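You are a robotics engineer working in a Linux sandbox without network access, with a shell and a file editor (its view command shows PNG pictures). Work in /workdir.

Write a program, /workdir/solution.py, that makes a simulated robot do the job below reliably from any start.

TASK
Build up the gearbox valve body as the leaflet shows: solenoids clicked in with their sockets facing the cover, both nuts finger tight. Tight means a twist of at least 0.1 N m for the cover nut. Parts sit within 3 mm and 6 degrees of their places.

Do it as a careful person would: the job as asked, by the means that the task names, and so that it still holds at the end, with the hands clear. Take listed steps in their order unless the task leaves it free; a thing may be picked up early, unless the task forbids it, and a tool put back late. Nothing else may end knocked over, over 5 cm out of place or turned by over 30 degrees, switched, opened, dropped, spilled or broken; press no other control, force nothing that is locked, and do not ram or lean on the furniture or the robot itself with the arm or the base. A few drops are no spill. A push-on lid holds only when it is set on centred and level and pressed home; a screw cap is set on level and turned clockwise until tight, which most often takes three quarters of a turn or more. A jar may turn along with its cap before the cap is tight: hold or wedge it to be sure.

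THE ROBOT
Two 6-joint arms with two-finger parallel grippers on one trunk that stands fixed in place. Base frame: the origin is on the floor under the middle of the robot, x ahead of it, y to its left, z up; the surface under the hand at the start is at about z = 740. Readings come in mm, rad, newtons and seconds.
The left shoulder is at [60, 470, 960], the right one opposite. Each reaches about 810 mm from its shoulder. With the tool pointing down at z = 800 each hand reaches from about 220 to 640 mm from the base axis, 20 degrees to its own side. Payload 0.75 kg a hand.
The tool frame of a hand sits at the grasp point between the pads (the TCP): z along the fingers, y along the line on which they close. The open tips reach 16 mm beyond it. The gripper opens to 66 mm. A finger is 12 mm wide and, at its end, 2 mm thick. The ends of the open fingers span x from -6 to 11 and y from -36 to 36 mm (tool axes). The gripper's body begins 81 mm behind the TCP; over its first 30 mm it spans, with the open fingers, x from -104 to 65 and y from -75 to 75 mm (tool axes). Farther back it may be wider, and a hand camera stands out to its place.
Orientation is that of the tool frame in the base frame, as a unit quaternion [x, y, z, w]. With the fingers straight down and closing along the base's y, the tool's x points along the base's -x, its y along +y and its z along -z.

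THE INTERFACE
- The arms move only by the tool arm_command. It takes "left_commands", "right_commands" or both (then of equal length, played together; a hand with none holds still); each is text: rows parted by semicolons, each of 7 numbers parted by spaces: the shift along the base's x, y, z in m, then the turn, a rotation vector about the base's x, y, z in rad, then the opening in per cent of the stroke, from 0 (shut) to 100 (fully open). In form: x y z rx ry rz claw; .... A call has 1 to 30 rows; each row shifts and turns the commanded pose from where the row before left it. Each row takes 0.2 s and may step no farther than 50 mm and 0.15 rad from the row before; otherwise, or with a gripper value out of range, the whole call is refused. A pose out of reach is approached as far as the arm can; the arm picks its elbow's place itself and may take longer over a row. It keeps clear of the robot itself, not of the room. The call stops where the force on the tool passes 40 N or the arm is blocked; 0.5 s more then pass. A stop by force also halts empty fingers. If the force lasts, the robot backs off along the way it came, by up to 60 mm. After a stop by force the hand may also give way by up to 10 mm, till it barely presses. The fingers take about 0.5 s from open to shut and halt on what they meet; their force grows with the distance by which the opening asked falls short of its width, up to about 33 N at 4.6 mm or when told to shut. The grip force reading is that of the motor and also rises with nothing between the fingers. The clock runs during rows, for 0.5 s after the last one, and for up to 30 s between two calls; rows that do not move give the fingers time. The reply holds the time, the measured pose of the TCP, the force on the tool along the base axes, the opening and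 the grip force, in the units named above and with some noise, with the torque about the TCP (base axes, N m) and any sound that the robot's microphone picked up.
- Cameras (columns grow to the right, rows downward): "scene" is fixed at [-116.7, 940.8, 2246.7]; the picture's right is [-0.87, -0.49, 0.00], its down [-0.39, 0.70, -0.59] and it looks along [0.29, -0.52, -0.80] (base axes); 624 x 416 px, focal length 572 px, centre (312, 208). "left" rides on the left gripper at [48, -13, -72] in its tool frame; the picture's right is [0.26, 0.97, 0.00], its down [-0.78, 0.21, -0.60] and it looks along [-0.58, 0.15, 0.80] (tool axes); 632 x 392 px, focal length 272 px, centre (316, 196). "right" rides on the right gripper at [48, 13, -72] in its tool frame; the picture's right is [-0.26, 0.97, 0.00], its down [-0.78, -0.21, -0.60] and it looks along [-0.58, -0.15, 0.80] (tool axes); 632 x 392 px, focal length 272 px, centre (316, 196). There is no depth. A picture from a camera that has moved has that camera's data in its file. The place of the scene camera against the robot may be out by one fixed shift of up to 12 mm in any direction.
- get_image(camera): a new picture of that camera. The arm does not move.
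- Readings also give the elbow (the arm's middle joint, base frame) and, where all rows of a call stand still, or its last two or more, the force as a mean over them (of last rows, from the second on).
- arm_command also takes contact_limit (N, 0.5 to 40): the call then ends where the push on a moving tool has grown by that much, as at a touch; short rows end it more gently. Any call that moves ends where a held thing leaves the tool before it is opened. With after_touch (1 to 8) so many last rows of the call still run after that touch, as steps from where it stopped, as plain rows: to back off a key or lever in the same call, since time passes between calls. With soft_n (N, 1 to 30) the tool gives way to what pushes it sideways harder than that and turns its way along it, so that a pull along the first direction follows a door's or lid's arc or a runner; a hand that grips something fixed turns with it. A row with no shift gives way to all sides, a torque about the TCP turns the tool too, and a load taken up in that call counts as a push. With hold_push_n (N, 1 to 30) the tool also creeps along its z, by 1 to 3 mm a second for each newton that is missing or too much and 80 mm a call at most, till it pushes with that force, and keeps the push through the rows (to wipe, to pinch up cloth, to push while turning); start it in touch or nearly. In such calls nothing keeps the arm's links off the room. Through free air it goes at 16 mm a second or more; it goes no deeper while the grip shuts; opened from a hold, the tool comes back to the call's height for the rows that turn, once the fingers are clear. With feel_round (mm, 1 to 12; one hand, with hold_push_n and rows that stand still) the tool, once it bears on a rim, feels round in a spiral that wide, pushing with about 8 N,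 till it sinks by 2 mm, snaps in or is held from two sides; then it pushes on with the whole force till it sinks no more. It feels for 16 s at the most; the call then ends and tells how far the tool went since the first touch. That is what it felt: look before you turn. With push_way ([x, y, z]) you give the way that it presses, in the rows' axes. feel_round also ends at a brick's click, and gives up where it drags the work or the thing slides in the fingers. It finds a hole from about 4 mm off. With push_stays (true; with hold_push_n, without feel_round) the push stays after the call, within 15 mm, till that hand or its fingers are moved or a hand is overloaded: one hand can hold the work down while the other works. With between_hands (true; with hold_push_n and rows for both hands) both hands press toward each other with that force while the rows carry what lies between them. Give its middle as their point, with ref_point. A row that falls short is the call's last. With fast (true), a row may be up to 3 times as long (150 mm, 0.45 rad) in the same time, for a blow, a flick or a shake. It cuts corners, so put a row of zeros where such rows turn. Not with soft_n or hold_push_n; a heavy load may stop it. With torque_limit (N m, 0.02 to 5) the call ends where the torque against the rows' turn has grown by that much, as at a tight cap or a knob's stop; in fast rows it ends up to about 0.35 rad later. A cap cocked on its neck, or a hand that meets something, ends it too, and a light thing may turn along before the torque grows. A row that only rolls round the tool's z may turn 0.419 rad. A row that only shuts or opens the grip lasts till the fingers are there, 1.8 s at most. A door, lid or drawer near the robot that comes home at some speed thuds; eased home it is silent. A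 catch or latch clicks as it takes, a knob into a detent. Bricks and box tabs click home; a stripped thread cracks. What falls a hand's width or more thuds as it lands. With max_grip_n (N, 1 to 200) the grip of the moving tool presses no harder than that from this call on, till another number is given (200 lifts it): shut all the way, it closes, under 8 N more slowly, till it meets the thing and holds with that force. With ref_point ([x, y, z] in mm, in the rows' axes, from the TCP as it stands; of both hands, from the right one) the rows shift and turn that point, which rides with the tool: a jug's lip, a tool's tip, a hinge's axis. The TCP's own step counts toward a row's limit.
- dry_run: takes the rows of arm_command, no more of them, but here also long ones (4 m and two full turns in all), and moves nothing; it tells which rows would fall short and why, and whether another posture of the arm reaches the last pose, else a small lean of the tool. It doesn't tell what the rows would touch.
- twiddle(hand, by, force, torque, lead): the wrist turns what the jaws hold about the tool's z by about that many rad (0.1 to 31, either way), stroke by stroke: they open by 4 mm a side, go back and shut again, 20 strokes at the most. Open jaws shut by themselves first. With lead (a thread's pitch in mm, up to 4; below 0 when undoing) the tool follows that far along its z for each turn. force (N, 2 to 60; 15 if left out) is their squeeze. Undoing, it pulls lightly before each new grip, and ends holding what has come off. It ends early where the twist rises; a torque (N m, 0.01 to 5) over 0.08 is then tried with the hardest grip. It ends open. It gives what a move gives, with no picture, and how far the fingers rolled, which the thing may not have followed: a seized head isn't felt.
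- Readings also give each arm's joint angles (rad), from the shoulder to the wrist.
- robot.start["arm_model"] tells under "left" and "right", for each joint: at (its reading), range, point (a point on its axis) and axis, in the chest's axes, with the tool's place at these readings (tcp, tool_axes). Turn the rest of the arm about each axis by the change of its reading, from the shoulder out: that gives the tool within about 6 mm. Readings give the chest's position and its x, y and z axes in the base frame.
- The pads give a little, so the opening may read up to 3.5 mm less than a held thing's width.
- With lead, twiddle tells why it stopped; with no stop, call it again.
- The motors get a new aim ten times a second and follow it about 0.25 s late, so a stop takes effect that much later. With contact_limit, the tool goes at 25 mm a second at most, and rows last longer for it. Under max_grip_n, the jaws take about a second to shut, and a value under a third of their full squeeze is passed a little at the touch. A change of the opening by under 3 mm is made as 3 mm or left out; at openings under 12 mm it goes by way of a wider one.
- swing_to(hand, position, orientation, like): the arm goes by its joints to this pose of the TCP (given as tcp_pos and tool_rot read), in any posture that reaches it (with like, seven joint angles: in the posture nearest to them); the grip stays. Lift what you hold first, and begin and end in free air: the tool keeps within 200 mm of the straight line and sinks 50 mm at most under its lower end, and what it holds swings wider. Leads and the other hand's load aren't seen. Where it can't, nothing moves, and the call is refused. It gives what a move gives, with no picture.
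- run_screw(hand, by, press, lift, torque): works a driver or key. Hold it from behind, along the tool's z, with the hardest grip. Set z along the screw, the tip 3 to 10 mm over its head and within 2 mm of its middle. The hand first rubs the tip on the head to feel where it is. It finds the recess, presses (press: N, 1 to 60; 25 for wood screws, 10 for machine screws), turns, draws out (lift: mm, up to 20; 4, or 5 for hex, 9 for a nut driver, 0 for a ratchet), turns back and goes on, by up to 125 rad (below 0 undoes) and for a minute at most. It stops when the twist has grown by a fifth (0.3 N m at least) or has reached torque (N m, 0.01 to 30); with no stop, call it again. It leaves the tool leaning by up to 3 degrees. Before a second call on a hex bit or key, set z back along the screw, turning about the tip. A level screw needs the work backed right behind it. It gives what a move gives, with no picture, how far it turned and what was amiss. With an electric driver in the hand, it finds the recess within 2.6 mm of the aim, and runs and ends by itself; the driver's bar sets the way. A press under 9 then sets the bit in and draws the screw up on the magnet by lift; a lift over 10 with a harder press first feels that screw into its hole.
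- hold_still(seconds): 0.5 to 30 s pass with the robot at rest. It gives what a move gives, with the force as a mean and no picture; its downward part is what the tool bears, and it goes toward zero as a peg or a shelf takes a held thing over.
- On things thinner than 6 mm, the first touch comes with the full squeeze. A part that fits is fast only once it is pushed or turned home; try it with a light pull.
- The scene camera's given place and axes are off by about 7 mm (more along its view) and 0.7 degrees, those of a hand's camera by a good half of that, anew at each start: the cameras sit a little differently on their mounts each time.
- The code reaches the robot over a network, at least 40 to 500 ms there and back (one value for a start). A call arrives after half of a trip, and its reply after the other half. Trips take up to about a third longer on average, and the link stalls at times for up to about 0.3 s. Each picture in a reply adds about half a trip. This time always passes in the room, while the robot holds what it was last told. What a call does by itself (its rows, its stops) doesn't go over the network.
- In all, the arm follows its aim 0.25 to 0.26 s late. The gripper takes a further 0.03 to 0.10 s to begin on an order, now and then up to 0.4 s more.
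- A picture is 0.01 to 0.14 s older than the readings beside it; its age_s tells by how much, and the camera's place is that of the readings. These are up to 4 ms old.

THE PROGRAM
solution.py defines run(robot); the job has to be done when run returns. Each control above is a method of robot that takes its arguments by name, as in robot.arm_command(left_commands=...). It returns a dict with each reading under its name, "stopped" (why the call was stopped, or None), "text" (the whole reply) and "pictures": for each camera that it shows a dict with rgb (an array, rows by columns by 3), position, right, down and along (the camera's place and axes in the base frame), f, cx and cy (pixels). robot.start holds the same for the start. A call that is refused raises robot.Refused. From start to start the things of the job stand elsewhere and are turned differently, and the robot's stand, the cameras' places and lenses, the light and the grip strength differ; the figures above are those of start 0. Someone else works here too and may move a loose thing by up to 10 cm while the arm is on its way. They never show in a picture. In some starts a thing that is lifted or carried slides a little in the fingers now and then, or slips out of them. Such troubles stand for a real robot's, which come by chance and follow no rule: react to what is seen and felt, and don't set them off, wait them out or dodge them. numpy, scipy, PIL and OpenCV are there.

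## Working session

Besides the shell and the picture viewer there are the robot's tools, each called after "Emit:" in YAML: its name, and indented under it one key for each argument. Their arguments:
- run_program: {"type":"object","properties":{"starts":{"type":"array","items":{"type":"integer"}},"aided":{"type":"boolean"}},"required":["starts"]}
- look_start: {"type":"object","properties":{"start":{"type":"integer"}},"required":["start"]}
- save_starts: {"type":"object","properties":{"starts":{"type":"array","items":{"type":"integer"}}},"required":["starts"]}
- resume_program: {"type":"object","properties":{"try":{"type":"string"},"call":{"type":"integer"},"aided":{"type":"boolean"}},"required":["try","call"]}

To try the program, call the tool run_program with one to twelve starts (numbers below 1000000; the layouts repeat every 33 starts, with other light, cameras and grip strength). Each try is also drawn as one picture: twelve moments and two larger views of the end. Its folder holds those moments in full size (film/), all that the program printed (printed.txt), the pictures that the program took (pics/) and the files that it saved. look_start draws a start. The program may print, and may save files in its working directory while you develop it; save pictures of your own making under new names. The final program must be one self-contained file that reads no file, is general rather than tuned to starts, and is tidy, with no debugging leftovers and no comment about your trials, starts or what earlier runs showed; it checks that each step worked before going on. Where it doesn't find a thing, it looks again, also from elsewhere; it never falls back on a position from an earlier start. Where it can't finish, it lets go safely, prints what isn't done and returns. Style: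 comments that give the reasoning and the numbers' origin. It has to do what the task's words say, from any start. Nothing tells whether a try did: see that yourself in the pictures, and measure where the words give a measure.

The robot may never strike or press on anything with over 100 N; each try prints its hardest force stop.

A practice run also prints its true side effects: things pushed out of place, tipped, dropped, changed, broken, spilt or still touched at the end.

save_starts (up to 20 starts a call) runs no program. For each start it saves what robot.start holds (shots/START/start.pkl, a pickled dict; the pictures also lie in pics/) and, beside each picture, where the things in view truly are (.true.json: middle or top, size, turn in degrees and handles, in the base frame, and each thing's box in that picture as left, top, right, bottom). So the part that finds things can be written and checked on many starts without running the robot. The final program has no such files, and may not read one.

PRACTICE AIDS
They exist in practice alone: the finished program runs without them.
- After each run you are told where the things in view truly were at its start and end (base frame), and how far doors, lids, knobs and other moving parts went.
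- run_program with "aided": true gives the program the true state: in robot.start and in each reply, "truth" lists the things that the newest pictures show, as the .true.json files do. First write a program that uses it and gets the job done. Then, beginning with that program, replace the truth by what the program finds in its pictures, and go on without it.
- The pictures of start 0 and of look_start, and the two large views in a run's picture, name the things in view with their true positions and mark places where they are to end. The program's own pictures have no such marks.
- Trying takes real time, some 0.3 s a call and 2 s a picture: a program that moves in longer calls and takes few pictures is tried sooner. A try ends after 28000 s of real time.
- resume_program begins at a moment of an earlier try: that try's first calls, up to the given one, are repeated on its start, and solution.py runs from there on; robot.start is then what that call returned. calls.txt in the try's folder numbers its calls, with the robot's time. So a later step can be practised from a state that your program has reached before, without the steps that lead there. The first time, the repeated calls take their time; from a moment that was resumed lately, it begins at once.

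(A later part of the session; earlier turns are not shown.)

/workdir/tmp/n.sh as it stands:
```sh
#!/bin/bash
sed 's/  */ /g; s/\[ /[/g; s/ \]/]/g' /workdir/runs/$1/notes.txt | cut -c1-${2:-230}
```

Emit:
run_program:
  starts: [0,7,3,5,9,11,21,26]
  aided: true

```text
start 0: the program ran to its end; ended at 1278 s after 889 calls; force stops 0; side effects: none; picture: runs/024_start0/film.png
truly, at the start (base frame, mm): accumulator piston middle [607.0, -87.0, 752.0], turned -97.0 degrees; coil spring middle [381.0, -180.0, 762.0], turned -59.0 degrees; accumulator piston middle [589.0, -137.0, 752.0], turned -99.0 degrees; coil spring middle [408.0, -223.0, 762.0], turned -59.0 degrees; accumulator piston middle [580.0, -229.0, 752.0], turned -61.0 degrees; coil spring middle [355.0, -137.0, 762.0], turned -59.0 degrees; oil screen middle [305.0, -151.0, 766.0], turned -59.0 degrees; oil screen middle [326.0, -185.0, 766.0], turned -59.0 degrees; feed pipe middle [361.0, -242.0, 772.0], turned -59.0 degrees; accumulator cover middle [609.0, 335.0, 755.0], turned -104.0 degrees; shift solenoid middle [415.0, 468.0, 781.0], turned -59.0 degrees; shift solenoid middle [442.0, 425.0, 781.0], turned -59.0 degrees; shift solenoid middle [468.0, 383.0, 781.0], turned -59.0 degrees; shift solenoid middle [361.0, 435.0, 781.0], turned -59.0 degrees; shift solenoid middle [387.0, 392.0, 781.0], turned -59.0 degrees; shift solenoid middle [413.0, 349.0, 781.0], turned -59.0 degrees
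truly, at the end (base frame, mm): oil screen middle [493.0, -35.0, 788.0], turned -13.0 degrees; oil screen middle [493.0, 1.0, 788.0], turned 0.0 degrees; feed pipe middle [443.0, -18.0, 794.0], turned -90.0 degrees; accumulator cover middle [457.0, 115.0, 807.0], turned 90.0 degrees; shift solenoid middle [537.0, 185.0, 803.0], turned -90.0 degrees; shift solenoid middle [537.0, 17.0, 803.0], turned -90.0 degrees; shift solenoid middle [537.0, 59.0, 803.0], turned -90.0 degrees; shift solenoid middle [537.0, -25.0, 803.0], turned -90.0 degrees; shift solenoid middle [537.0, 143.0, 803.0], turned -90.0 degrees; shift solenoid middle [537.0, 101.0, 803.0], turned -90.0 degrees; cover nut middle [458.0, 37.0, 826.0], turned -160.0 degrees; cover nut middle [458.0, 193.0, 826.0], turned -92.0 degrees; solenoid holder middle [417.0, 411.0, 755.0], turned -58.0 degrees; spring holder middle [359.0, -196.0, 749.0], turned -59.0 degrees

start 7: the program ran to its end; ended at 1094 s after 789 calls; force stops 0; side effects: none; picture: runs/024_start7/film.png
truly, at the start (base frame, mm): accumulator piston middle [514.0, -257.0, 752.0], turned -97.0 degrees; coil spring middle [402.0, -297.0, 762.0], turned -65.0 degrees; accumulator piston middle [572.0, -229.0, 752.0], turned -76.0 degrees; coil spring middle [422.0, -343.0, 762.0], turned -65.0 degrees; accumulator piston middle [701.0, -271.0, 752.0], turned -69.0 degrees; coil spring middle [381.0, -252.0, 762.0], turned -65.0 degrees; oil screen middle [329.0, -259.0, 766.0], turned -65.0 degrees; oil screen middle [346.0, -296.0, 766.0], turned -65.0 degrees; feed pipe middle [374.0, -356.0, 772.0], turned -65.0 degrees; accumulator cover middle [669.0, 131.0, 755.0], turned -80.0 degrees; shift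 solenoid middle [474.0, 302.0, 781.0], turned -119.0 degrees; shift solenoid middle [449.0, 258.0, 781.0], turned -119.0 degrees; shift solenoid middle [425.0, 215.0, 781.0], turned -119.0 degrees; shift solenoid middle [418.0, 333.0, 781.0], turned -119.0 degrees; shift solenoid middle [393.0, 289.0, 781.0], turned -119.0 degrees; shift solenoid middle [369.0, 246.0, 781.0], turned -119.0 degrees
truly, at the end (base frame, mm): oil screen middle [493.0, -100.0, 788.0], turned -63.0 degrees; oil screen middle [493.0, -135.0, 788.0], turned -81.0 degrees; feed pipe middle [387.0, -134.0, 745.0], turned 89.0 degrees; accumulator cover middle [458.0, 15.0, 807.0], turned -90.0 degrees; shift solenoid middle [537.0, -83.0, 803.0], turned -90.0 degrees; shift solenoid middle [537.0, 85.0, 803.0], turned -90.0 degrees; shift solenoid middle [537.0, -41.0, 803.0], turned -90.0 degrees; shift solenoid middle [537.0, -125.0, 803.0], turned -90.0 degrees; shift solenoid middle [537.0, 43.0, 803.0], turned -90.0 degrees; shift solenoid middle [537.0, 1.0, 803.0], turned -90.0 degrees; cover nut middle [458.0, 93.0, 826.0], turned -98.0 degrees; cover nut middle [764.0, -296.0, 746.0], turned -102.0 degrees; solenoid holder middle [424.0, 273.0, 755.0], turned -119.0 degrees; spring holder middle [378.0, -310.0, 749.0], turned -65.0 degrees; valve body leaflet middle [834.0, 14.0, 873.0], turned -93.0 degrees
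Traceback (most recent call last):
  File "solution.py", line 1474, in run
    try: _run(_Rec(robot))
         ~~~~^^^^^^^^^^^^^
  File "solution.py", line 1442, in run
    job.fit(seat)
    ~~~~~~~^^^^^^
  File "solution.py", line 1407, in fit
    carry = plan(bench, self.arms, [part for part in parts if part.stops] or parts, seat)
  File "solution.py", line 1027, in plan
    raise Trouble("no grip reaches both the part and its place")
<run_path>.Trouble: no grip reaches both the part and its place

start 3: the program ran to its end; ended at 1112 s after 779 calls; force stops 0; side effects: none; picture: runs/024_start3/film.png
truly, at the start (base frame, mm): accumulator piston middle [646.0, -98.0, 752.0], turned -65.0 degrees; coil spring middle [396.0, -149.0, 762.0], turned -68.0 degrees; accumulator piston middle [556.0, -108.0, 752.0], turned -91.0 degrees; coil spring middle [415.0, -196.0, 762.0], turned -68.0 degrees; accumulator piston middle [501.0, -317.0, 752.0], turned -82.0 degrees; coil spring middle [377.0, -103.0, 762.0], turned -68.0 degrees; oil screen middle [325.0, -108.0, 766.0], turned -68.0 degrees; oil screen middle [340.0, -145.0, 766.0], turned -68.0 degrees; feed pipe middle [365.0, -207.0, 772.0], turned -68.0 degrees; accumulator cover middle [617.0, 391.0, 755.0], turned -97.0 degrees; shift solenoid middle [525.0, 393.0, 781.0], turned -127.0 degrees; shift solenoid middle [494.0, 354.0, 781.0], turned -127.0 degrees; shift solenoid middle [464.0, 314.0, 781.0], turned -127.0 degrees; shift solenoid middle [474.0, 432.0, 781.0], turned -127.0 degrees; shift solenoid middle [443.0, 393.0, 781.0], turned -127.0 degrees; shift solenoid middle [413.0, 353.0, 781.0], turned -127.0 degrees
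truly, at the end (base frame, mm): feed pipe middle [443.0, -18.0, 794.0], turned -91.0 degrees; accumulator cover middle [458.0, 115.0, 807.0], turned 90.0 degrees; shift solenoid middle [537.0, 185.0, 803.0], turned -91.0 degrees; shift solenoid middle [537.0, 101.0, 803.0], turned -90.0 degrees; shift solenoid middle [537.0, 143.0, 803.0], turned -90.0 degrees; cover nut middle [458.0, 193.0, 826.0], turned -99.0 degrees; solenoid holder middle [471.0, 371.0, 755.0], turned -127.0 degrees; spring holder middle [372.0, -162.0, 749.0], turned -68.0 degrees; valve body leaflet middle [800.0, 123.0, 873.0], turned -94.0 degrees
Traceback (most recent call last):
  File "solution.py", line 1474, in run
    try: _run(_Rec(robot))
         ~~~~^^^^^^^^^^^^^
  File "solution.py", line 1442, in run
    job.fit(seat)
    ~~~~~~~^^^^^^
  File "solution.py", line 1407, in fit
    carry = plan(bench, self.arms, [part for part in parts if part.stops] or parts, seat)
  File "solution.py", line 1027, in plan
    raise Trouble("no grip reaches both the part and its place")
<run_path>.Trouble: no grip reaches both the part and its place

start 5: the program ran to its end; ended at 1361 s after 994 calls; force stops 0; side effects: none; picture: runs/024_start5/film.png
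truly, at the start (base frame, mm): accumulator piston middle [518.0, -137.0, 752.0], turned -94.0 degrees; coil spring middle [430.0, -189.0, 762.0], turned -101.0 degrees; accumulator piston middle [571.0, -236.0, 752.0], turned -72.0 degrees; coil spring middle [421.0, -238.0, 762.0], turned -101.0 degrees; accumulator piston middle [641.0, -291.0, 752.0], turned -84.0 degrees; coil spring middle [439.0, -140.0, 762.0], turned -101.0 degrees; oil screen middle [393.0, -116.0, 766.0], turned -101.0 degrees; oil screen middle [385.0, -155.0, 766.0], turned -101.0 degrees; feed pipe middle [373.0, -221.0, 772.0], turned -101.0 degrees; accumulator cover middle [582.0, 398.0, 755.0], turned -87.0 degrees; shift solenoid middle [472.0, 372.0, 781.0], turned -83.0 degrees; shift solenoid middle [479.0, 322.0, 781.0], turned -83.0 degrees; shift solenoid middle [485.0, 273.0, 781.0], turned -83.0 degrees; shift solenoid middle [409.0, 364.0, 781.0], turned -83.0 degrees; shift solenoid middle [415.0, 314.0, 781.0], turned -83.0 degrees; shift solenoid middle [422.0, 265.0, 781.0], turned -83.0 degrees
truly, at the end (base frame, mm): oil screen middle [493.0, 0.0, 788.0], turned -147.0 degrees; oil screen middle [493.0, -35.0, 788.0], turned -129.0 degrees; feed pipe middle [443.0, -18.0, 794.0], turned -90.0 degrees; accumulator cover middle [458.0, 115.0, 807.0], turned -90.0 degrees; shift solenoid middle [537.0, 185.0, 803.0], turned -90.0 degrees; shift solenoid middle [537.0, 17.0, 803.0], turned -89.0 degrees; shift solenoid middle [537.0, 59.0, 803.0], turned -91.0 degrees; shift solenoid middle [537.0, -25.0, 803.0], turned -89.0 degrees; shift solenoid middle [537.0, 143.0, 803.0], turned -90.0 degrees; shift solenoid middle [537.0, 101.0, 803.0], turned -90.0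 degrees; cover nut middle [458.0, 37.0, 826.0], turned -101.0 degrees; cover nut middle [458.0, 193.0, 827.0], turned 34.0 degrees; solenoid holder middle [451.0, 319.0, 755.0], turned -83.0 degrees; spring holder middle [404.0, -185.0, 749.0], turned -100.0 degrees

start 9: the program ran to its end; ended at 1371 s after 870 calls; force stops 0; side effects: none; picture: runs/024_start9/film.png
truly, at the start (base frame, mm): accumulator piston middle [609.0, -117.0, 752.0], turned -119.0 degrees; coil spring middle [491.0, -237.0, 762.0], turned -81.0 degrees; accumulator piston middle [585.0, -234.0, 752.0], turned -88.0 degrees; coil spring middle [499.0, -286.0, 762.0], turned -81.0 degrees; accumulator piston middle [573.0, -329.0, 752.0], turned -125.0 degrees; coil spring middle [483.0, -188.0, 762.0], turned -81.0 degrees; oil screen middle [431.0, -181.0, 766.0], turned -81.0 degrees; oil screen middle [438.0, -221.0, 766.0], turned -81.0 degrees; feed pipe middle [449.0, -287.0, 772.0], turned -81.0 degrees; accumulator cover middle [643.0, 373.0, 755.0], turned -119.0 degrees; shift solenoid middle [455.0, 403.0, 781.0], turned -117.0 degrees; shift solenoid middle [433.0, 358.0, 781.0], turned -117.0 degrees; shift solenoid middle [410.0, 313.0, 781.0], turned -117.0 degrees; shift solenoid middle [398.0, 431.0, 781.0], turned -117.0 degrees; shift solenoid middle [376.0, 387.0, 781.0], turned -117.0 degrees; shift solenoid middle [353.0, 342.0, 781.0], turned -117.0 degrees
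truly, at the end (base frame, mm): oil screen middle [493.0, 0.0, 788.0], turned -21.0 degrees; oil screen middle [493.0, -35.0, 788.0], turned -22.0 degrees; feed pipe middle [443.0, -18.0, 794.0], turned -90.0 degrees; accumulator cover middle [458.0, 115.0, 807.0], turned 90.0 degrees; shift solenoid middle [537.0, 17.0, 803.0], turned -90.0 degrees; shift solenoid middle [537.0, 185.0, 803.0], turned -90.0 degrees; shift solenoid middle [537.0, 59.0, 803.0], turned -90.0 degrees; shift solenoid middle [537.0, -25.0, 803.0], turned -90.0 degrees; shift solenoid middle [537.0, 101.0, 803.0], turned -91.0 degrees; shift solenoid middle [537.0, 143.0, 803.0], turned -90.0 degrees; cover nut middle [613.0, -49.0, 746.0], turned -63.0 degrees; cover nut middle [458.0, 193.0, 826.0], turned -95.0 degrees; valve body leaflet middle [783.0, -9.0, 873.0], turned -94.0 degrees; solenoid holder middle [406.0, 371.0, 755.0], turned -117.0 degrees; spring holder middle [466.0, -242.0, 749.0], turned -80.0 degrees
elf.survey(next(arm for arm in self.arms if arm.name == seat.kind.side))
    ~~~~~~~~~~~^^^^^^^^^^^^^^^^^^^^^^^^^^^^^^^^^^^^^^^^^^^^^^^^^^^^^^^^^^^^^^
  File "solution.py", line 1145, in survey
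    view = self.view(arm, apply(arm.base(), (x, y, 755)), tilt * DEG, 290)
  File "solution.py", line 1131, in view
    self.travel(arm, T)
    ~~~~~~~~~~~^^^^^^^^
  File "solution.py", line 1079, in travel
    self.guard(arm, went)
    ~~~~~~~~~~^^^^^^^^^^^
  File "solution.py", line 1089, in guard
    raise Trouble("the hand was stopped on its way")
<run_path>.Trouble: the hand was stopped on its way

start 11: the program ran to its end; ended at 1471 s after 938 calls; force stops 0; side effects: none; picture: runs/024_start11/film.png
truly, at the start (base frame, mm): accumulator piston middle [579.0, -110.0, 752.0], turned -101.0 degrees; coil spring middle [474.0, -209.0, 762.0], turned -112.0 degrees; accumulator piston middle [558.0, -179.0, 752.0], turned -101.0 degrees; coil spring middle [456.0, -255.0, 762.0], turned -112.0 degrees; accumulator piston middle [579.0, -241.0, 752.0], turned -107.0 degrees; coil spring middle [493.0, -162.0, 762.0], turned -112.0 degrees; oil screen middle [452.0, -130.0, 766.0], turned -112.0 degrees; oil screen middle [437.0, -167.0, 766.0], turned -112.0 degrees; feed pipe middle [412.0, -229.0, 772.0], turned -112.0 degrees; accumulator cover middle [701.0, 269.0, 755.0], turned -93.0 degrees; shift solenoid middle [482.0, 463.0, 781.0], turned -57.0 degrees; shift solenoid middle [509.0, 421.0, 781.0], turned -57.0 degrees; shift solenoid middle [536.0, 378.0, 781.0], turned -57.0 degrees; shift solenoid middle [428.0, 428.0, 781.0], turned -57.0 degrees; shift solenoid middle [455.0, 386.0, 781.0], turned -57.0 degrees; shift solenoid middle [482.0, 344.0, 781.0], turned -57.0 degrees
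truly, at the end (base frame, mm): oil screen middle [493.0, 0.0, 788.0], turned -63.0 degrees; oil screen middle [493.0, -35.0, 788.0], turned -61.0 degrees; feed pipe middle [443.0, -18.0, 794.0], turned -89.0 degrees; accumulator cover middle [457.0, 115.0, 807.0], turned -90.0 degrees; shift solenoid middle [537.0, 185.0, 803.0], turned -90.0 degrees; shift solenoid middle [537.0, 17.0, 803.0], turned -90.0 degrees; shift solenoid middle [537.0, 59.0, 803.0], turned -90.0 degrees; shift solenoid middle [537.0, -25.0, 803.0], turned -90.0 degrees; shift solenoid middle [537.0, 143.0, 803.0], turned -90.0 degrees; shift solenoid middle [537.0, 101.0, 803.0], turned -90.0 degrees; cover nut middle [458.0, 37.0, 826.0], turned -99.0 degrees; solenoid holder middle [483.0, 406.0, 755.0], turned -57.0 degrees; spring holder middle [450.0, -199.0, 749.0], turned -112.0 degrees

start 21: the program ran to its end; ended at 1100 s after 653 calls; force stops 0; side effects: none; picture: runs/024_start21/film.png
truly, at the start (base frame, mm): accumulator piston middle [628.0, -88.0, 752.0], turned -117.0 degrees; coil spring middle [462.0, -217.0, 762.0], turned -59.0 degrees; accumulator piston middle [578.0, -232.0, 752.0], turned -94.0 degrees; coil spring middle [488.0, -260.0, 762.0], turned -59.0 degrees; accumulator piston middle [560.0, -309.0, 752.0], turned -77.0 degrees; coil spring middle [436.0, -174.0, 762.0], turned -59.0 degrees; oil screen middle [386.0, -187.0, 766.0], turned -59.0 degrees; oil screen middle [406.0, -221.0, 766.0], turned -59.0 degrees; feed pipe middle [441.0, -279.0, 772.0], turned -59.0 degrees; accumulator cover middle [614.0, 324.0, 755.0], turned -76.0 degrees; shift solenoid middle [447.0, 407.0, 781.0], turned -83.0 degrees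; shift solenoid middle [453.0, 357.0, 781.0], turned -83.0 degrees; shift solenoid middle [459.0, 307.0, 781.0], turned -83.0 degrees; shift solenoid middle [383.0, 399.0, 781.0], turned -83.0 degrees; shift solenoid middle [389.0, 349.0, 781.0], turned -83.0 degrees; shift solenoid middle [396.0, 300.0, 781.0], turned -83.0 degrees
truly, at the end (base frame, mm): accumulator piston middle [628.0, -88.0, 752.0], turned -117.0 degrees; coil spring middle [462.0, -217.0, 762.0], turned -59.0 degrees; accumulator piston middle [544.0, -172.0, 755.0], turned -145.0 degrees; coil spring middle [488.0, -260.0, 762.0], turned -59.0 degrees; accumulator piston middle [458.0, 155.0, 788.0], turned -24.0 degrees; coil spring middle [436.0, -174.0, 762.0], turned -59.0 degrees; oil screen middle [493.0, -35.0, 788.0], turned 1.0 degrees; feed pipe middle [443.0, -18.0, 794.0], turned 90.0 degrees; accumulator cover middle [614.0, 324.0, 755.0], turned -76.0 degrees; shift solenoid middle [537.0, 17.0, 803.0], turned -89.0 degrees; shift solenoid middle [537.0, 185.0, 803.0], turned -90.0 degrees; shift solenoid middle [537.0, 59.0, 803.0], turned -90.0 degrees; shift solenoid middle [537.0, -25.0, 803.0], turned -90.0 degrees; shift solenoid middle [537.0, 143.0, 803.0], turned -90.0 degrees; shift solenoid middle [537.0, 101.0, 803.0], turned -90.0 degrees; spring holder middle [441.0, -230.0, 749.0], turned -59.0 degrees
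Traceback (most recent call last):
  File "solution.py", line 1474, in run
    try: _run(_Rec(robot))
         ~~~~^^^^^^^^^^^^^
  File "solution.py", line 1442, in run
    job.fit(seat)
    ~~~~~~~^^^^^^
  File "solution.py", line 1427, in fit
    raise Trouble(f"the {seat.paint} {seat.kind.name} could not be brought to its place")
<run_path>.Trouble: the grey piston could not be brought to its place

start 26: the program ran to its end; ended at 679 s after 491 calls; force stops 0; side effects: none; picture: runs/024_start26/film.png
truly, at the start (base frame, mm): accumulator piston middle [513.0, -131.0, 752.0], turned -55.0 degrees; coil spring middle [397.0, -229.0, 762.0], turned -104.0 degrees; accumulator piston middle [627.0, -110.0, 752.0], turned -112.0 degrees; coil spring middle [384.0, -278.0, 762.0], turned -104.0 degrees; accumulator piston middle [504.0, -202.0, 752.0], turned -66.0 degrees; coil spring middle [409.0, -181.0, 762.0], turned -104.0 degrees; oil screen middle [364.0, -154.0, 766.0], turned -104.0 degrees; oil screen middle [354.0, -193.0, 766.0], turned -104.0 degrees; feed pipe middle [338.0, -258.0, 772.0], turned -104.0 degrees; accumulator cover middle [622.0, 276.0, 755.0], turned -67.0 degrees; shift solenoid middle [494.0, 438.0, 781.0], turned -115.0 degrees; shift solenoid middle [473.0, 393.0, 781.0], turned -115.0 degrees; shift solenoid middle [452.0, 348.0, 781.0], turned -115.0 degrees; shift solenoid middle [436.0, 465.0, 781.0], turned -115.0 degrees; shift solenoid middle [415.0, 420.0, 781.0], turned -115.0 degrees; shift solenoid middle [394.0, 375.0, 781.0], turned -115.0 degrees
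truly, at the end (base frame, mm): accumulator piston middle [458.0, 115.0, 788.0], turned -27.0 degrees; coil spring middle [396.0, -230.0, 762.0], turned -104.0 degrees; accumulator piston middle [684.0, -33.0, 752.0], turned -114.0 degrees; coil spring middle [384.0, -278.0, 762.0], turned -104.0 degrees; accumulator piston middle [458.0, 155.0, 788.0], turned -22.0 degrees; accumulator cover middle [622.0, 276.0, 755.0], turned -67.0 degrees; shift solenoid middle [537.0, 17.0, 803.0], turned -90.0 degrees; shift solenoid middle [537.0, 185.0, 803.0], turned -90.0 degrees; shift solenoid middle [537.0, 59.0, 803.0], turned -90.0 degrees; shift solenoid middle [537.0, -25.0, 803.0], turned -90.0 degrees; shift solenoid middle [537.0, 101.0, 803.0], turned -90.0 degrees; shift solenoid middle [537.0, 143.0, 803.0], turned -90.0 degrees; cover nut middle [591.0, -226.0, 746.0], turned -84.0 degrees; cover nut middle [651.0, -238.0, 746.0], turned -123.0 degrees; solenoid holder middle [446.0, 405.0, 755.0], turned -115.0 degrees; spring holder middle [372.0, -224.0, 749.0], turned -104.0 degrees
Traceback (most recent call last):
  File "solution.py", line 1474, in run
    try: _run(_Rec(robot))
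         ~~~~^^^^^^^^^^^^^
  File "solution.py", line 1442, in run
    job.fit(seat)
    ~~~~~~~^^^^^^
  File "solution.py", line 1407, in fit
    carry = plan(bench, self.arms, [part for part in parts if part.stops] or parts, seat)
  File "solution.py", line 1027, in plan
    raise Trouble("no grip reaches both the part and its place")
<run_path>.Trouble: no grip reaches both the part and its place
```

```bash
cd /workdir; for s in 0 5; do tmp/n.sh 024_start$s | grep -v '^ body\|^ hold\|^survey' | awk '/^nut/{f=1} f' | grep -v "^ open\|^ shut" | awk '/^ step/{n++; if(n%1==0){printf "%s | ", $0; next}} {print}' | sed 's/ step //g' | cut -c1-2600 | head -60; done | cut -c1-3200 | head -70
```

```text
nut brass right stop [-165. -80.] [0. 0. 0. 0.] 0.03 0.0 60.0 call 567
 pick 570 50 1.0 1.0 [-0.18 -0.95 0.84 -0.01 0.02 1.18]
 at [-0.64 -0.52 -1.12 0.08 0.27 -0.09]
 width 11.9 [-1.17 -1.09 -1.15 -0.12 0.43 -0.08]
 set down [-0.85 1.78 1.01 0.53 -0.01 0.13]
nut brass left [-34.2 113.1] [0. 0. 0. 0.] 0.05 -120.0 -60.0 call 584
 pick 587 47 0.94 0.94 [0.03 1.55 -0.15 0. -0.01 -0.73]
 at [-0.29 0.98 -1.16 0.28 0.07 0.]
 width 11.9 [-0.29 1.08 -0.46 0.28 0.07 0.]
 over 0 [-0.47 0.22 0.01 0.11 0.04 -0.24] 494.39
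 on [-0.26 0.8 -1.21] -0.46 [-1.5 2.1 9.4] [0.14, 0.17, -0.01] 12.2
 forth [5.62 -2.24 -1.45] -2.61 [8.4 -5. 5.3] [-0.03, 0.13, 0.05] 12.2
 pull [2.74 -2.34 1.76] -2.61 [13.8 -9.6 -16.6] [-0.17, -0.24, 0.04] 11.9
 turned [-0.37 -2.54 -0.89] -2.6 [-2.2 0.3 7.6] [-0.02, -0.06, 0.03] 12.2
 turned [-1.38 -2.44 -1.42] -2.61 [2.3 -1.1 9.3] [0.06, 0.23, 0.05] 12.2
 turned [-0.58 -2.34 -1.38] -2.6 [2. -2.5 9.3] [-0.04, 0.09, 0.03] 12.2
 turned [-1.59 -2.25 -1.25] -2.6 [-1.6 0.3 10.] [-0.17, -0.21, 0.03] 12.2
 turned [-1.8 -2.37 -1.59] -2.61 [-0.1 -1.3 7.6] [-0.09, 0.03, 0.02] 12.2
 turned [-1.1 -2.15 -1.45] -2.61 [-0.1 -0.6 8.9] [0.06, -0.15, 0.02] 12.2
[0.81 0.39 -0.6] 2.5 [2. -1.5 6.3] [0.01, 0.08, 0.0] 12.2 | [1.11 0.5 -0.59] 2.37 [1. -1.1 4.1] [0.15, 0.11, 0.03] 12.2 | [1.31 0.49 -0.59] 2.25 [2.6 -2.1 2.2] [0.08, 0.17, -0.01] 12.2 | [1.71 0.5 -0.59] 2.13 [2.9 -2.2 -0.1] [0.21, 0.14, -0.02] 12.2 | [2.21 0.69 -0.37] 2.02 [1.6 -0.5 0.8] [-0.1, 0.07, 0.07] 12.2 | [2.52 0.7 -0.38] 1.89 [4.9 -3.1 0.3] [0.09, 0.24, 0.06] 12.2 | [2.71 0.49 -0.46] 1.77 [5.5 -2.7 -0.6] [0.06, 0.18, 0.09] 12.2 | [3.01 0.29 -0.55] 1.65 [4.3 -4.2 0.9] [0.04, 0.29, 0.08] 12.2 | [3.11 0.19 -0.75] 1.53 [5.5 -3.8 -0.1] [0.07, 0.21, 0.06] 12.2 | [3.41 -0.11 -0.75] 1.4 [7.7 -5.3 1.8] [0.13, 0.22, 0.04] 12.2 | [3.61 -0.31 -0.75] 1.28 [7.3 -4.5 -0.6] [0.26, 0.1, 0.03] 12.2 | [4.11 -0.61 -0.84] 1.16 [6.9 -5.3 -0.2] [0.18, 0.21, 0.07] 12.2 | [4.21 -0.91 -0.75] 1.04 [5.6 -4.3 0.4] [-0.03, -0.07, 0.04] 12.2 | [4.21 -1. -0.54] 0.91 [5. -3.5 0.2] [-0.05, -0.1, 0.05] 12.2 | [4.31 -1.42 -0.54] 0.8 [5.2 -4.5 0.] [-0.1, -0.28, 0.03] 12.2 | [4.6 -2.02 -0.84] 0.68 [8.5 -5.7 0.] [-0.02, 0.07, 0.07] 12.2 | [4.5 -2.32 -0.75] 0.55 [8.5 -6.9 -0.4] [0.06, -0.04, 0.04] 12.2 | [4.5 -2.62 -0.75] 0.43 [8.4 -6.5 0.] [0.04, 0.0, 0.04]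 12.2 | [4.5 -2.93 -0.73] 0.31 [9.1 -7.4 0.2] [0.02, 0.13, 0.01] 12.2 | [4.2 -3.32 -0.74] 0.18 [9.4 -6.4 0.2] [0.0, 0.03, 0.03] 12.2 | [4.1 -3.72 -0.84] 0.06 [8.7 -7.5 0.2] [-0.13, 0.15, 0.06] 12.2 | [3.9 -3.83 -0.94] -0.06 [8.1 -7.2 -0.1] [-0.07, 0.13, 0.05] 12.2 | [3.7 -4.13 -0.93] -0.18 [6.6 -6.6 1.2] [-0.17, -0.04, 0.04] 12.2 | [3.5 -4.24 -1.04] -0.3 [10. -6.8 2.] [-0.13, -0.01, 0.05] 12.2 | [3.2 -4.54 -0.54] -0.43 [8.4 -6. 1.7] [-0.23, -0.09, 0.0] 12.2 | [2.9 -4.64 -0.64] -0.55 [6.3 -5.8 2.2] [-0.25, -0.08, -0.03] 12.2 | [2.49 -5.05 -1.14] -0.67 [5.6 -6.2 1.6] [-0.25, -0.16, 0.04] 12.2 | [2.09 -5.15 -1.15] -0.79 [4.6 -5.8 -1.2] [-0.21, -0.04, 0.0] 12.2 | [1.89 -4.95 -0.95] -0.91 [3.9 -5.2 -0.2] [-0.23, -0.13, 0.03] 12.2 | [1.5 -4.94 -0.97] -1.03 [3.7 -4.5 -0.1] [-0.28, -0.1, 0.03] 12.2 | [1.19 -5.05 -1.17] -1.15 [3. -5. -0.7] [-0.28, -0.15, -0.01] 12.2 | [0.8 -4.94 -1.18] -1.28 [2.9 -4.5 0.5] [-0.23, -0.11, 0.02] 12.2 | [0.69 -4.84 -1.28] -1.39 [6.3 -5.3 4.2] [0.06, 0.05, 0.12] 12.2 | [0.4 -4.74 -1.09] -1.5 [1.6 -2.9 5.3] [-0.07, -0.14, 0.22] 12.2 | [0.4 -4.34 -1.09] -1.61 [1.4 -2.3 3.9] [-0.13, -0.14, 0.31] 12.6 | [0.7 -3.54 -1.49] -1.73 [4. -5.7 4.9] [-0.06, 0.03, 0.29] 12.9 | [1.1 -2.63 -1.5] -1.86 [2.1 -2.8 1.1] [-0.07, -0.11, 0.25] 13.6 | [1.3 -2.33 -1.49] -1.99 [3.5 -3.8 0.3] [0.02, 0.03, 0.18] 13.9 | [1.2 -2.33 -1.49] -2.12 [3. -2.9 0.9] [-0.08, -0.08, 0.1] 13.9 | [1.2 -2.23 -1.59] -2.25 [3.3 -2.4 0.9] [-0.08, -0.12, 0
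[18.4 1.08 1.88] 0.94 [2.2 -1.4 -3.8] [0.05, 0.01, 0.03] 0.0 |  misfit 711 40 0.95 0.95 [0.06 0.11 -0.65 -0.02 -0.01 -1.6] 1.13
nut brass right stop [-165. 80.] [0. 35. 0. 0.] 4.24 0.0 60.0 call 711
 pick 715 2 0.04 0.0 [0.48 0.04 0.13 0. 0. -3.85]
 pick 715 25 0.48 0.19 [17.64 2.72 1.51 -0. 0.01 -4.65]
 pick 715 26 0.5 0.2 [20.11 18.96 0.85 0. 0.01 -2.45]
ASTRAY the nut is no longer where it was
nut brass right stop [-165. -40.] [0. 45. 0. 0.] 8.37 0.0 0.0 call 727
 pick 729 40 0.95 0.95 [-0.15 0.51 -0.34 -0.01 -0. -0.88]
 at [0.17 -0.21 0.28 -0.07 0.16 0.04]
 width 11.9 [0.72 0.81 2.21 0.18 -0.06 0.26]
 set down [-0.19 1.68 0.21 0.04 -0.02 0.09]
nut brass left [-34.2 -42.9] [0. 0. 0. 0.] 1.87 -60.0 -60.0 call 745
 pick 748 48 0.94 0.94 [0.93 0.55 0.49 0.01 0.01 0.15]
 at [-0.26 0.68 -0.54 -0.08 0.14 0.22]
 width 11.9 [-0.56 0.78 -0.54 -0.08 0.15 0.32]
 over 0 [0.62 -0.11 1.05 0.02 0.07 0.44] 581.17
 on [0.71 -0.12 -0.72] -0.23 [-5.4 6.3 6.6] [-0.15, 0.03, -0.02] 11.9
 forth [3.11 -1.81 -1.68] -2.61 [0.6 -2. 3.] [0.03, -0.21, -0.01] 12.2
 pull [0.62 -1.03 4.25] -2.62 [4.1 -3.5 -19.7] [-0.15, -0.18, -0.02] 12.2
 turned [-1.6 -0.62 -4.17] -2.61 [3.3 -5.6 6.6] [0.07, 0.11, 0.04] 15.0
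 turned [0.9 -1.33 -1.77] -2.61 [3.4 -5.6 5.6] [0.21, 0.12, -0.01] 12.2
 turned [-0.4 -1.12 -1.47] -2.61 [1.8 -2.2 6.2] [0.04, -0.1, 0.05] 12.2
 turned [1.2 -1.42 -1.8] -2.61 [4.5 -5.1 6.6] [0.24, 0.17, 0.01] 12.2
 turned [-0.41 -1.12 -1.67] -2.61 [0. 0.4 4.] [0.01, -0.04, 0.01] 12.2
 turned [-0.11 -1.12 -1.53] -2.61 [-0.3 0.3 6.2] [-0.03, -0.08, 0.01] 12.2
[1.41 0.71 -0.31] 2.5 [5.1 -1.9 10.2] [0.01, 0.27, 0.0] 12.2 | [1.61 0.8 -0.31] 2.38 [-3.8 4.2 2.1] [-0.23, 0.21, 0.05] 12.2 | [1.81 1.01 -0.4] 2.26 [-0.9 2.9 1.1] [-0.1, 0.3, 0.06] 12.2 | [2.01 1. -0.4] 2.13 [4.1 -2. 0.2] [0.07, 0.43, 0.0] 12.2 | [2.31 0.91 -0.4] 2.01 [2.9 -2.2 0.5] [0.09, 0.44, 0.04] 12.2 | [2.51 0.71 -0.39] 1.89 [6. -5.2 5.6] [0.18, 0.44, 0.04] 12.2 | [2.81 0.61 -0.39] 1.77 [5.2 -3.6 4.] [0.17, 0.44, 0.03] 12.6 | [3.01 0.41 -0.37] 1.65 [5.7 -4.1 3.9] [0.17, 0.45, 0.07] 12.6 | [3.11 0.21 -0.38] 1.53 [0.8 0.1 0.9] [0.12, 0.29, 0.05] 12.6 | [3.41 0. -0.37] 1.4 [-0.6 1. -0.2] [0.07, 0.09, 0.05] 12.6 | [3.4 -0.2 -0.37] 1.28 [3.6 -3.8 0.2] [0.23, 0.26, 0.06] 12.6 | [3.7 -0.7 -0.36] 1.16 [-0.4 1.2 0.3] [0.06, 0.01, 0.05] 12.6 | [3.7 -0.9 -0.36] 1.04 [5.5 -5.6 1.] [0.31, 0.08, 0.04] 12.6 | [3.7 -1.21 -0.35] 0.92 [5.6 -5.7 0.2] [0.3, 0.12, 0.04] 12.2 | [3.7 -1.2 -0.15] 0.79 [4.5 -5.2 -0.2] [0.31, 0.09, 0.03] 12.2 | [3.69 -1.61 -0.14] 0.68 [7. -6.1 0.8] [0.19, 0.06, 0.03] 12.2 | [3.7 -1.81 -0.34] 0.55 [8.7 -9. 5.6] [0.23, 0.04, 0.03] 12.2 | [3.59 -2.11 -0.33] 0.42 [8.9 -8.5 4.] [0.13, 0.0, 0.02] 12.2 | [3.39 -2.31 -0.34] 0.31 [5.5 -4.6 3.] [0.15, 0.02, 0.05] 12.2 | [3.29 -2.61 -0.44] 0.19 [7.6 -7.7 5.1] [0.07, 0.01, 0.03] 12.2 | [3.09 -2.71 -0.54] 0.07 [9.3 -9.5 6.3] [-0.02, 0.22, 0.07] 12.2 | [2.79 -2.91 -0.54] -0.06 [1.4 -1.8 -0.6] [-0.32, -0.1, 0.06] 12.2 | [2.79 -3.21 -0.75] -0.18 [7.7 -8.2 3.5] [-0.12,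 0.16, 0.0] 12.2 | [2.59 -3.31 -0.85] -0.3 [7.9 -8.1 4.7] [-0.13, 0.19, 0.05] 12.2 | [2.29 -3.31 -0.94] -0.42 [10.5 -12. 5.9] [0.0, 0.29, 0.02] 12.2 | [1.58 -3.42 -0.95] -0.54 [7. -7.1 4.] [-0.06, 0.24, 0.01] 12.2 | [1.38 -3.41 -1.04] -0.66 [10.7 -11.3 6.] [0.02, 0.34, 0.0] 12.2 | [1.39 -3.31 -1.06] -0.79 [5.9 -4.9 0.2] [0.04, 0.3, 0.01] 12.2 | [1.38 -3.32 -1.15] -0.9 [6.1 -6.3 4.2] [-0.05, 0.31, 0.01] 12.2 | [1.19 -3.21 -1.26] -1.03 [5.1 -4.5 6.6] [-0.08, 0.19, 0.03] 12.6 | [0.99 -3.11 -1.37] -1.15 [4.9 -5.7 6.] [-0.06, 0.24, 0.0] 12.6 | [0.58 -3.12 -1.27] -1.26 [3.9 -5. 4.7] [-0.11, 0.19, 0.11] 12.6 | [0.39 -2.92 -1.38] -1.37 [3.8 -4.4 3.6] [0.02, 0.15, 0.23] 12.6 | [0.49 -2.51 -1.19] -1.48 [0.1 -1. 0.2] [-0.05, 0.13, 0.29] 12.9 | [0.79 -2.11 -1.47] -1.61 [1.3 -2.5 2.5] [-0.02, 0.08, 0.25] 13.6 | [0.79 -2.01 -1.77] -1.73 [2.1 -3.2 1.6] [0.05, 0.09, 0.23] 13.9 | [0.99 -1.71 -1.68] -1.87 [1.3 -1.5 0.2] [0.03, 0.13, 0.17] 14.3 | [0.79 -1.91 -1.88] -1.99 [2. -4. 5.2] [0.15, 0.09, 0.11] 14.3 | [-0.21 -2.01 -1.99] -2.13 [1.7 -2.3 6.1] [0.13, 0.01, 0.06] 13.9 | [-1.01 -1.82 -2.] -2.25 [2.5 -0.3 4.1] [0.09, 0.02, 0.0] 13.3 | [-1.71 -1.52 -1.91] -2.
[8.35 8.75 -0.27] -1.15 [4.1 -4.7 1.6] [0.11, 0.12, -0.02] 0.0 |  misfit 888 41 0.98 0.98 [0.31 0.24 -0.42 0. 0.08 -9.62] 1.0
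cpu 41.47
nut brass right stop [-165. -80.] [0. 0. 0. 0.] 0.06 -60.0 60.0 call 701
 pick 704 48 0.94 0.94 [-0.31 0.47 0.71 -0.02 0. 0.04]
 at [1.41 0.66 0.4 0. -0.32 -0.23]
 width 12.1 [1.72 1.25 1.51 0.23 -0.34 -0.35]
 set down [0.28 0.34 0.47 -0.31 0.08 -0.08]
nut brass left [-34.2 113.1] [0. 0. 0. 0.] 0.04 -120.0 -60.0 call 722
 pick 725 41 0.98 0.98 [-0.1 0.07 -0.71 0.01 0.01 -1.19]
 at [0.94 -0.23 0.91 -0.3 -0.17 0.21]
 width 12.1 [0.4 0.75 0.71 0.06 0.02 0.2]
 over 0 [0.58 0.3 0.29 -0.16 -0.25 0.21] 494.18
 on [0.76 -0.32 -0.88] -0.39 [-1.6 1.4 6.2] [0.07, 0.07, -0.02] 12.1
 forth [1.61 -1.02 -1.24] -2.61 [0.3 0.1 3.7] [-0.01, -0.05, 0.0] 12.1
 pull [-0.03 -1.02 2.84] -2.63 [8.3 -6.6 -18.4] [-0.11, -0.25, 0.0] 12.1
 turned [0.16 -1.04 -1.16] -2.61 [1.5 -1.2 -0.5] [0.03, -0.02, 0.0] 12.1
 turned [-0.46 -0.85 -1.85] -2.61 [0.1 -0.5 6.5] [-0.08, -0.1, 0.04] 12.1
 turned [-0.73 -0.65 -1.68] -2.61 [0.3 0.5 4.] [-0.02, -0.17, -0.01] 12.1
 turned [-0.54 -0.72 -2.88] -2.61 [-2. 0.8 1.1] [-0.06, -0.17, -0.03] 12.1
 turned [0.11 -0.82 -2.2] -2.61 [0.9 -1.5 -0.3] [0.07, -0.1, 0.01] 12.1
 turned [-0.8 -0.84 -2.15] -2.61 [-2. 1.9 0.7] [0.02, -0.06, 0.04] 12.1
[0.53 1.09 -1.5] 2.5 [2.8 -2.1 8.4] [0.09, 0.09, 0.05] 12.1 | [0.72 1.09 -1.51] 2.39 [0.6 -1.8 3.9] [-0.03, -0.01, 0.06] 12.1 | [0.93 1.11 -1.52] 2.26 [-2. 1.5 2.3] [-0.1, -0.18, 0.03] 12.1 | [1.33 1.31 -1.31] 2.14 [3.3 0.1 0.8] [0.0, -0.06, 0.08] 12.1 | [1.52 1.31 -1.42] 2.02 [1.6 -1. -0.1] [0.09, 0.06, 0.09] 12.1 | [1.81 1.24 -1.44] 1.9 [3.5 -2. 0.4] [0.07, 0.03, 0.04] 12.1 | [1.84 0.74 -1.63] 1.78 [4.7 -2.6 -0.6] [0.06, 0.11, 0.07] 12.1 | [2.04 0.64 -1.62] 1.66 [4.1 -2.2 0.5] [0.09, 0.07, 0.03] 12.1 | [2.34 0.46 -1.83] 1.54 [5.4 -2.4 8.4] [0.05, 0.1, 0.08] 12.1 | [2.74 0.57 -1.84] 1.42 [3.8 -3.2 7.6] [0.06, 0.08, 0.05]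 12.1 | [2.98 0.38 -1.82] 1.29 [4.1 -2.3 6.6] [0.04, 0.02, 0.06] 12.1 | [2.97 0.18 -1.82] 1.17 [4.5 -3.1 2.5] [-0.06, -0.12, 0.0] 12.1 | [2.97 0.09 -1.73] 1.04 [5.2 -2.6 4.3] [-0.05, 0.07, 0.05] 12.1 | [2.98 -0.11 -1.72] 0.92 [4.9 -2.3 0.9] [-0.07, -0.05, -0.01] 12.1 | [3.1 -0.41 -1.8] 0.8 [4.5 -4.3 3.] [-0.01, 0.05, 0.04] 12.1 | [2.68 -0.89 -1.73] 0.69 [2.8 -1.5 0.] [-0.21, -0.06, 0.04] 12.1 | [2.8 -1.19 -1.81] 0.56 [6.7 -3.9 3.6] [0.02, 0.14, 0.02] 12.1 | [3. -1.59 -1.81] 0.44 [3.4 -3.7 0.8] [-0.12, -0.04, 0.04] 12.1 | [3.02 -1.79 -1.9] 0.32 [6.1 -4.9 6.3] [0.06, 0.13, 0.03] 12.1 | [2.8 -2.07 -1.93] 0.2 [5.2 -4.5 4.] [-0.07, 0.08, 0.03] 12.1 | [2.82 -2.08 -2.11] 0.07 [3.9 -2.4 2.9] [-0.11, -0.21, -0.03] 12.1 | [2.63 -2.28 -2.2] -0.05 [3.9 -2.3 1.5] [-0.25, -0.05, 0.04] 12.1 | [2.42 -2.39 -2.2] -0.17 [5.6 -3.5 4.3] [-0.24, -0.08, 0.04] 12.1 | [1.93 -2.69 -2.09] -0.29 [5.9 -4.7 2.6] [-0.03, 0.06, 0.01] 12.1 | [1.72 -2.78 -2.1] -0.42 [2.5 -2.7 2.5] [-0.25, -0.17, 0.06] 12.1 | [1.54 -2.89 -2.18] -0.54 [5.1 -2.9 6.1] [-0.04, 0.04, 0.05] 12.1 | [1.34 -3.2 -2.17] -0.66 [4.4 -3.8 1.9] [-0.02, -0.04, 0.05] 12.1 | [1.15 -3.2 -2.27] -0.78 [5.2 -5.1 5.9] [0.02, 0.08, 0.0] 12.1 | [0.95 -3.21 -2.37] -0.91 [5.6 -5.4 7.3] [0.11, 0.15, -0.03] 12.1 | [0.64 -2.9 -2.38] -1.03 [2.6 -2.1 3.9] [-0.11, 0.03, 0.04] 12.1 | [0.33 -2.82 -2.37] -1.15 [2.6 -2.2 0.8] [-0.07, -0.19, -0.02] 12.1 | [0.14 -2.83 -2.36] -1.27 [0.5 -1.3 0.9] [-0.11, -0.15, 0.01] 12.1 | [-0.06 -2.63 -2.26] -1.39 [0.3 -0.5 4.4] [-0.07, -0.13, 0.07] 12.1 | [-0.17 -2.45 -2.25] -1.5 [-0.6 -1.3 3.2] [-0.02, -0.11, 0.15] 12.2 | [-0.16 -2.16 -2.24] -1.6 [0.6 -2.1 0.7] [-0.07, -0.05, 0.32] 12.2 | [0.15 -1.68 -2.32] -1.73 [2.2 -2.8 4.3] [0.07, 0.01, 0.34] 12.8 | [0.65 -1.15 -2.44] -1.86 [3.1 -3.8 3.2] [-0.02, 0.1, 0.25] 13.3 | [0.64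 -1.16 -2.44] -1.99 [1.1 -1.4 0.1] [0.04, 0.02, 0.17] 13.7 | [0.64 -1.18 -2.43] -2.12 [-0.8 -0.7 0.4] [-0.01, -0.04, 0.13] 13.9 | [0.34 -1.18 -2.53] -2.25 [2.5 -2.1 2.6] 
[14.29 10.63 -0.86] 0.93 [2.1 -2.1 0.4] [0.1, 0.06, 0.01] 0.0 |  misfit 844 49 0.98 0.98 [-0.12 -0.08 0.07 -0.21 0.26 2.74] 0.99
nut brass right stop [-165. 80.] [0. 35. 0. 0.] 4.23 0.0 60.0 call 844
```

```bash
cd /workdir; for s in 0 7 3 5 9 11 21 26; do echo "== $s"; tmp/n.sh 024_start$s 170 | grep -i 'astray\|^ #\|Trouble:\|tamp' | grep -v "snap" | cut -c1-150| head -14; done
```

```text
== 0
 tamp 1.75 25 0.0 0.0
 tamp 1.83 25 0.0 0.0
 #707 t=1024.3 arm_command stopped in row 1 (left hand): the held thing left the tool; the commanded pose is now the measured one ['stopped in row 1 (
ASTRAY the nut is no longer where it was
 #884 t=1269.1 arm_command stopped in row 1 (left hand): the held thing left the tool; the commanded pose is now the measured one ['stopped in row 1 (
== 7
 tamp 1.23 25 2.46 30.0
 tamp 1.4 4 0.56 15.0
ASTRAY the cover is no longer where it was
<run_path>.Trouble: no grip reaches both the part and its place
== 3
 tamp 2.15 25 0.0 0.0
 tamp 1.54 25 0.0 0.0
ASTRAY the nut is no longer where it was
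<run_path>.Trouble: no grip reaches both the part and its place
== 5
 tamp 2.63 25 0.6 15.0
ASTRAY the piston is no longer where it was
 tamp 1.25 25 0.0 0.0
 tamp 1.31 25 0.06 5.0
 #840 t=1155.0 arm_command stopped in row 1 (left hand): the held thing left the tool; the commanded pose is now the measured one ['stopped in row 1 (
== 9
 #721 t=1173.3 arm_command stopped in row 1 (left hand): the held thing left the tool; the commanded pose is now the measured one ['stopped in row 1 (
ASTRAY the fingers closed at 0 mm on the nut
ASTRAY the fingers closed at 0 mm on the nut
ASTRAY the fingers closed at 0 mm on the nut
ASTRAY the fingers closed at 0 mm on the nut
 #869 t=1369.8 arm_command None ['right hand out of reach, approached as far as the arm can: row 2 (row 2: joint 2 at its end (1 is at the shoulder); 
 raise Astray(f"the fingers closed at {width:.0f} mm on the {kind.name}")
<run_path>.Astray: the fingers closed at 0 mm on the nut
<run_path>.Trouble: the hand was stopped on its way
== 11
 tamp 1.36 25 0.6 15.0
 tamp 1.45 4 0.0 0.0
ASTRAY the cover is no longer where it was
== 21
 #446 t=723.9 arm_command stopped in row 7 (right hand): the held thing left the tool; the commanded pose is now the measured one ['stopped in row 7 (
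ASTRAY the piston slipped out of the fingers
ASTRAY the piston is no longer where it was
ASTRAY the piston is no longer where it was
ASTRAY the piston is no longer where it was
ASTRAY the piston is no longer where it was
ASTRAY the piston is no longer where it was
ASTRAY the piston is no longer where it was
ASTRAY the piston is no longer where it was
<run_path>.Trouble: the grey piston could not be brought to its place
== 26
 tamp 2.24 25 0.61 10.0
ASTRAY the piston is no longer where it was
<run_path>.Trouble: no grip reaches both the part and its place
```

```bash
cd /workdir; tmp/n.sh 024_start7 150 | grep -v '^ body\|^survey' | awk '/^pipe/{f=1} /^piston/{f=0} f' | head -70
```

```text
pipe brass right [-49.2 -98.] [90. 0. 0. 0.] 0.72 180.0 0.0 call 393
 pick 395 51 0.89 0.89 [-0.61 -0.32 -0.58 0. 0.03 0.81]
 at [0.23 0.01 -0.68 -0.02 0.01 0.03]
 width 8.3 [0.24 -0.02 -0.76 0.07 -0.05 -0.07]
 slide 0.0 12.0 0.0 [-1.1 0.2 11.48] [0.4 -0.2 -3.1]
 slide 11.48 17.82 0.0 [-0.6 0.46 17.1] [0.2 -0.2 -2.7]
 hold 405 37 0.65 [-0.04 -0.31 -0.37 -0.05 -0.17 0.31] 35 0.62 [-0.02 -0.03 -2.47 -0.07 1.1 0.61]
 over 0 [-0.7 0.03 -0.65 -0.08 0.16 0.1] 537.95
 inside [1.18 0.46 -3.54 0.4 -0.34 -0.] [1.2 1.5 6.1]
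 hold 409 20 0.44 [-0.82 -0.05 -0.12 -0.03 -0.26 0.25] 29 0.62 [0.24 -0.05 -4.8 -0. -2.35 1.36]
 foot [2.07 2.47 0.72] -4.12
 hold 411 26 0.55 [0.11 0.02 -0.11 -0.02 0.1 0.06] 29 0.62 [0.2 0.02 -0.43 -0. 0.21 0.42]
 over 0 [-0.08 -0.49 -0.39 -0.06 -0.26 0.04] 542.25
 inside [4.88 -2.17 -0.49 0.49 -0.53 -0.29] [2.7 0.1 8.8]
 hold 414 17 0.38 [-0.97 -0. -0.28 -0.07 -0.51 0.19] 19 0.42 [-0.36 0.1 -1.38 -0.03 -2.17 -0.23]
 foot [5.32 -1.74 -0.52] -0.49
 hold 416 12 0.27 [-0.89 0.15 -0.15 -0.08 -0.6 0.23] 19 0.4 [-0.65 0.02 -1.47 -0.01 -1.27 0.41]
 over 1.2 [0.61 0.12 0.03 -0.05 -0.25 0.05] 543.34
 inside [2.63 0.31 -1.63 0.58 -0.74 0.03] [2.9 -0.1 7.9]
 hold 423 17 0.38 [-1.3 0.05 -0.3 -0.07 -0.72 0.51] 18 0.39 [-1.47 0.13 -2.28 -0.02 -1.14 -0.64]
 foot [3.91 1.83 -1.66] -1.63
 hold 425 16 0.36 [-1.26 0.2 -0.23 -0.1 -0.47 0.52] 18 0.38 [-2.23 0.09 -0.07 0.02 -0.66 -1.61]
 over 1.2 [-1.28 0.2 -0.49 -0.04 0.07 -0.05] 541.35
 inside [1.33 0.28 -2.28 0.43 -0.42 -0.06] [1.2 0.5 4.4]
 hold 436 14 0.3 [-1.25 0.52 -0.1 -0.06 -0.45 1.17] 18 0.44 [-5.52 -0.06 -0.83 -0. -3.13 -0.98]
 foot [1.63 0.24 -2.97] -2.94
 hold 438 13 0.28 [-1.41 0.5 -0.14 -0.05 -0.66 1.] 20 0.5 [-4.76 -0.16 0.25 0.02 -5.55 -0.91]
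 over 1.2 [0.91 -1.04 -0.28 0.03 -0.19 0.04] 542.25
 inside [1.25 -0.1 -3.8 0.43 -0.43 -0.3] [0.4 0.3 5.4]
 hold 450 15 0.35 [0.5 0.1 0.21 0.05 0.23 0.13] 19 0.48 [-2.15 -0.24 -1.44 0.03 -2.83 -0.54]
 foot [-1.45 -2.54 -13.18] -13.19
 slide 11.21 0.0 0.0 [-1.27 1.2 1.6] [-0.4 0.4 3.9]
 down [-1.27 1.2 1.6 0.12 -0.1 -0.33] [-0.4 0.4 3.9]
 press 6.0 [-3.51 0.32 -5.21 -0.29 0.31 -0.27] [-2.1 0.6 2.5] 5.8
 press 12.0 [-4.71 0.02 -8.77 -0.38 0.71 0.2] [0.5 2.4 6.7] 5.6
 misfit 457 11 0.26 0.1 [0.02 0.16 1.48 0.31 0.34 -0.52] 1.81
```

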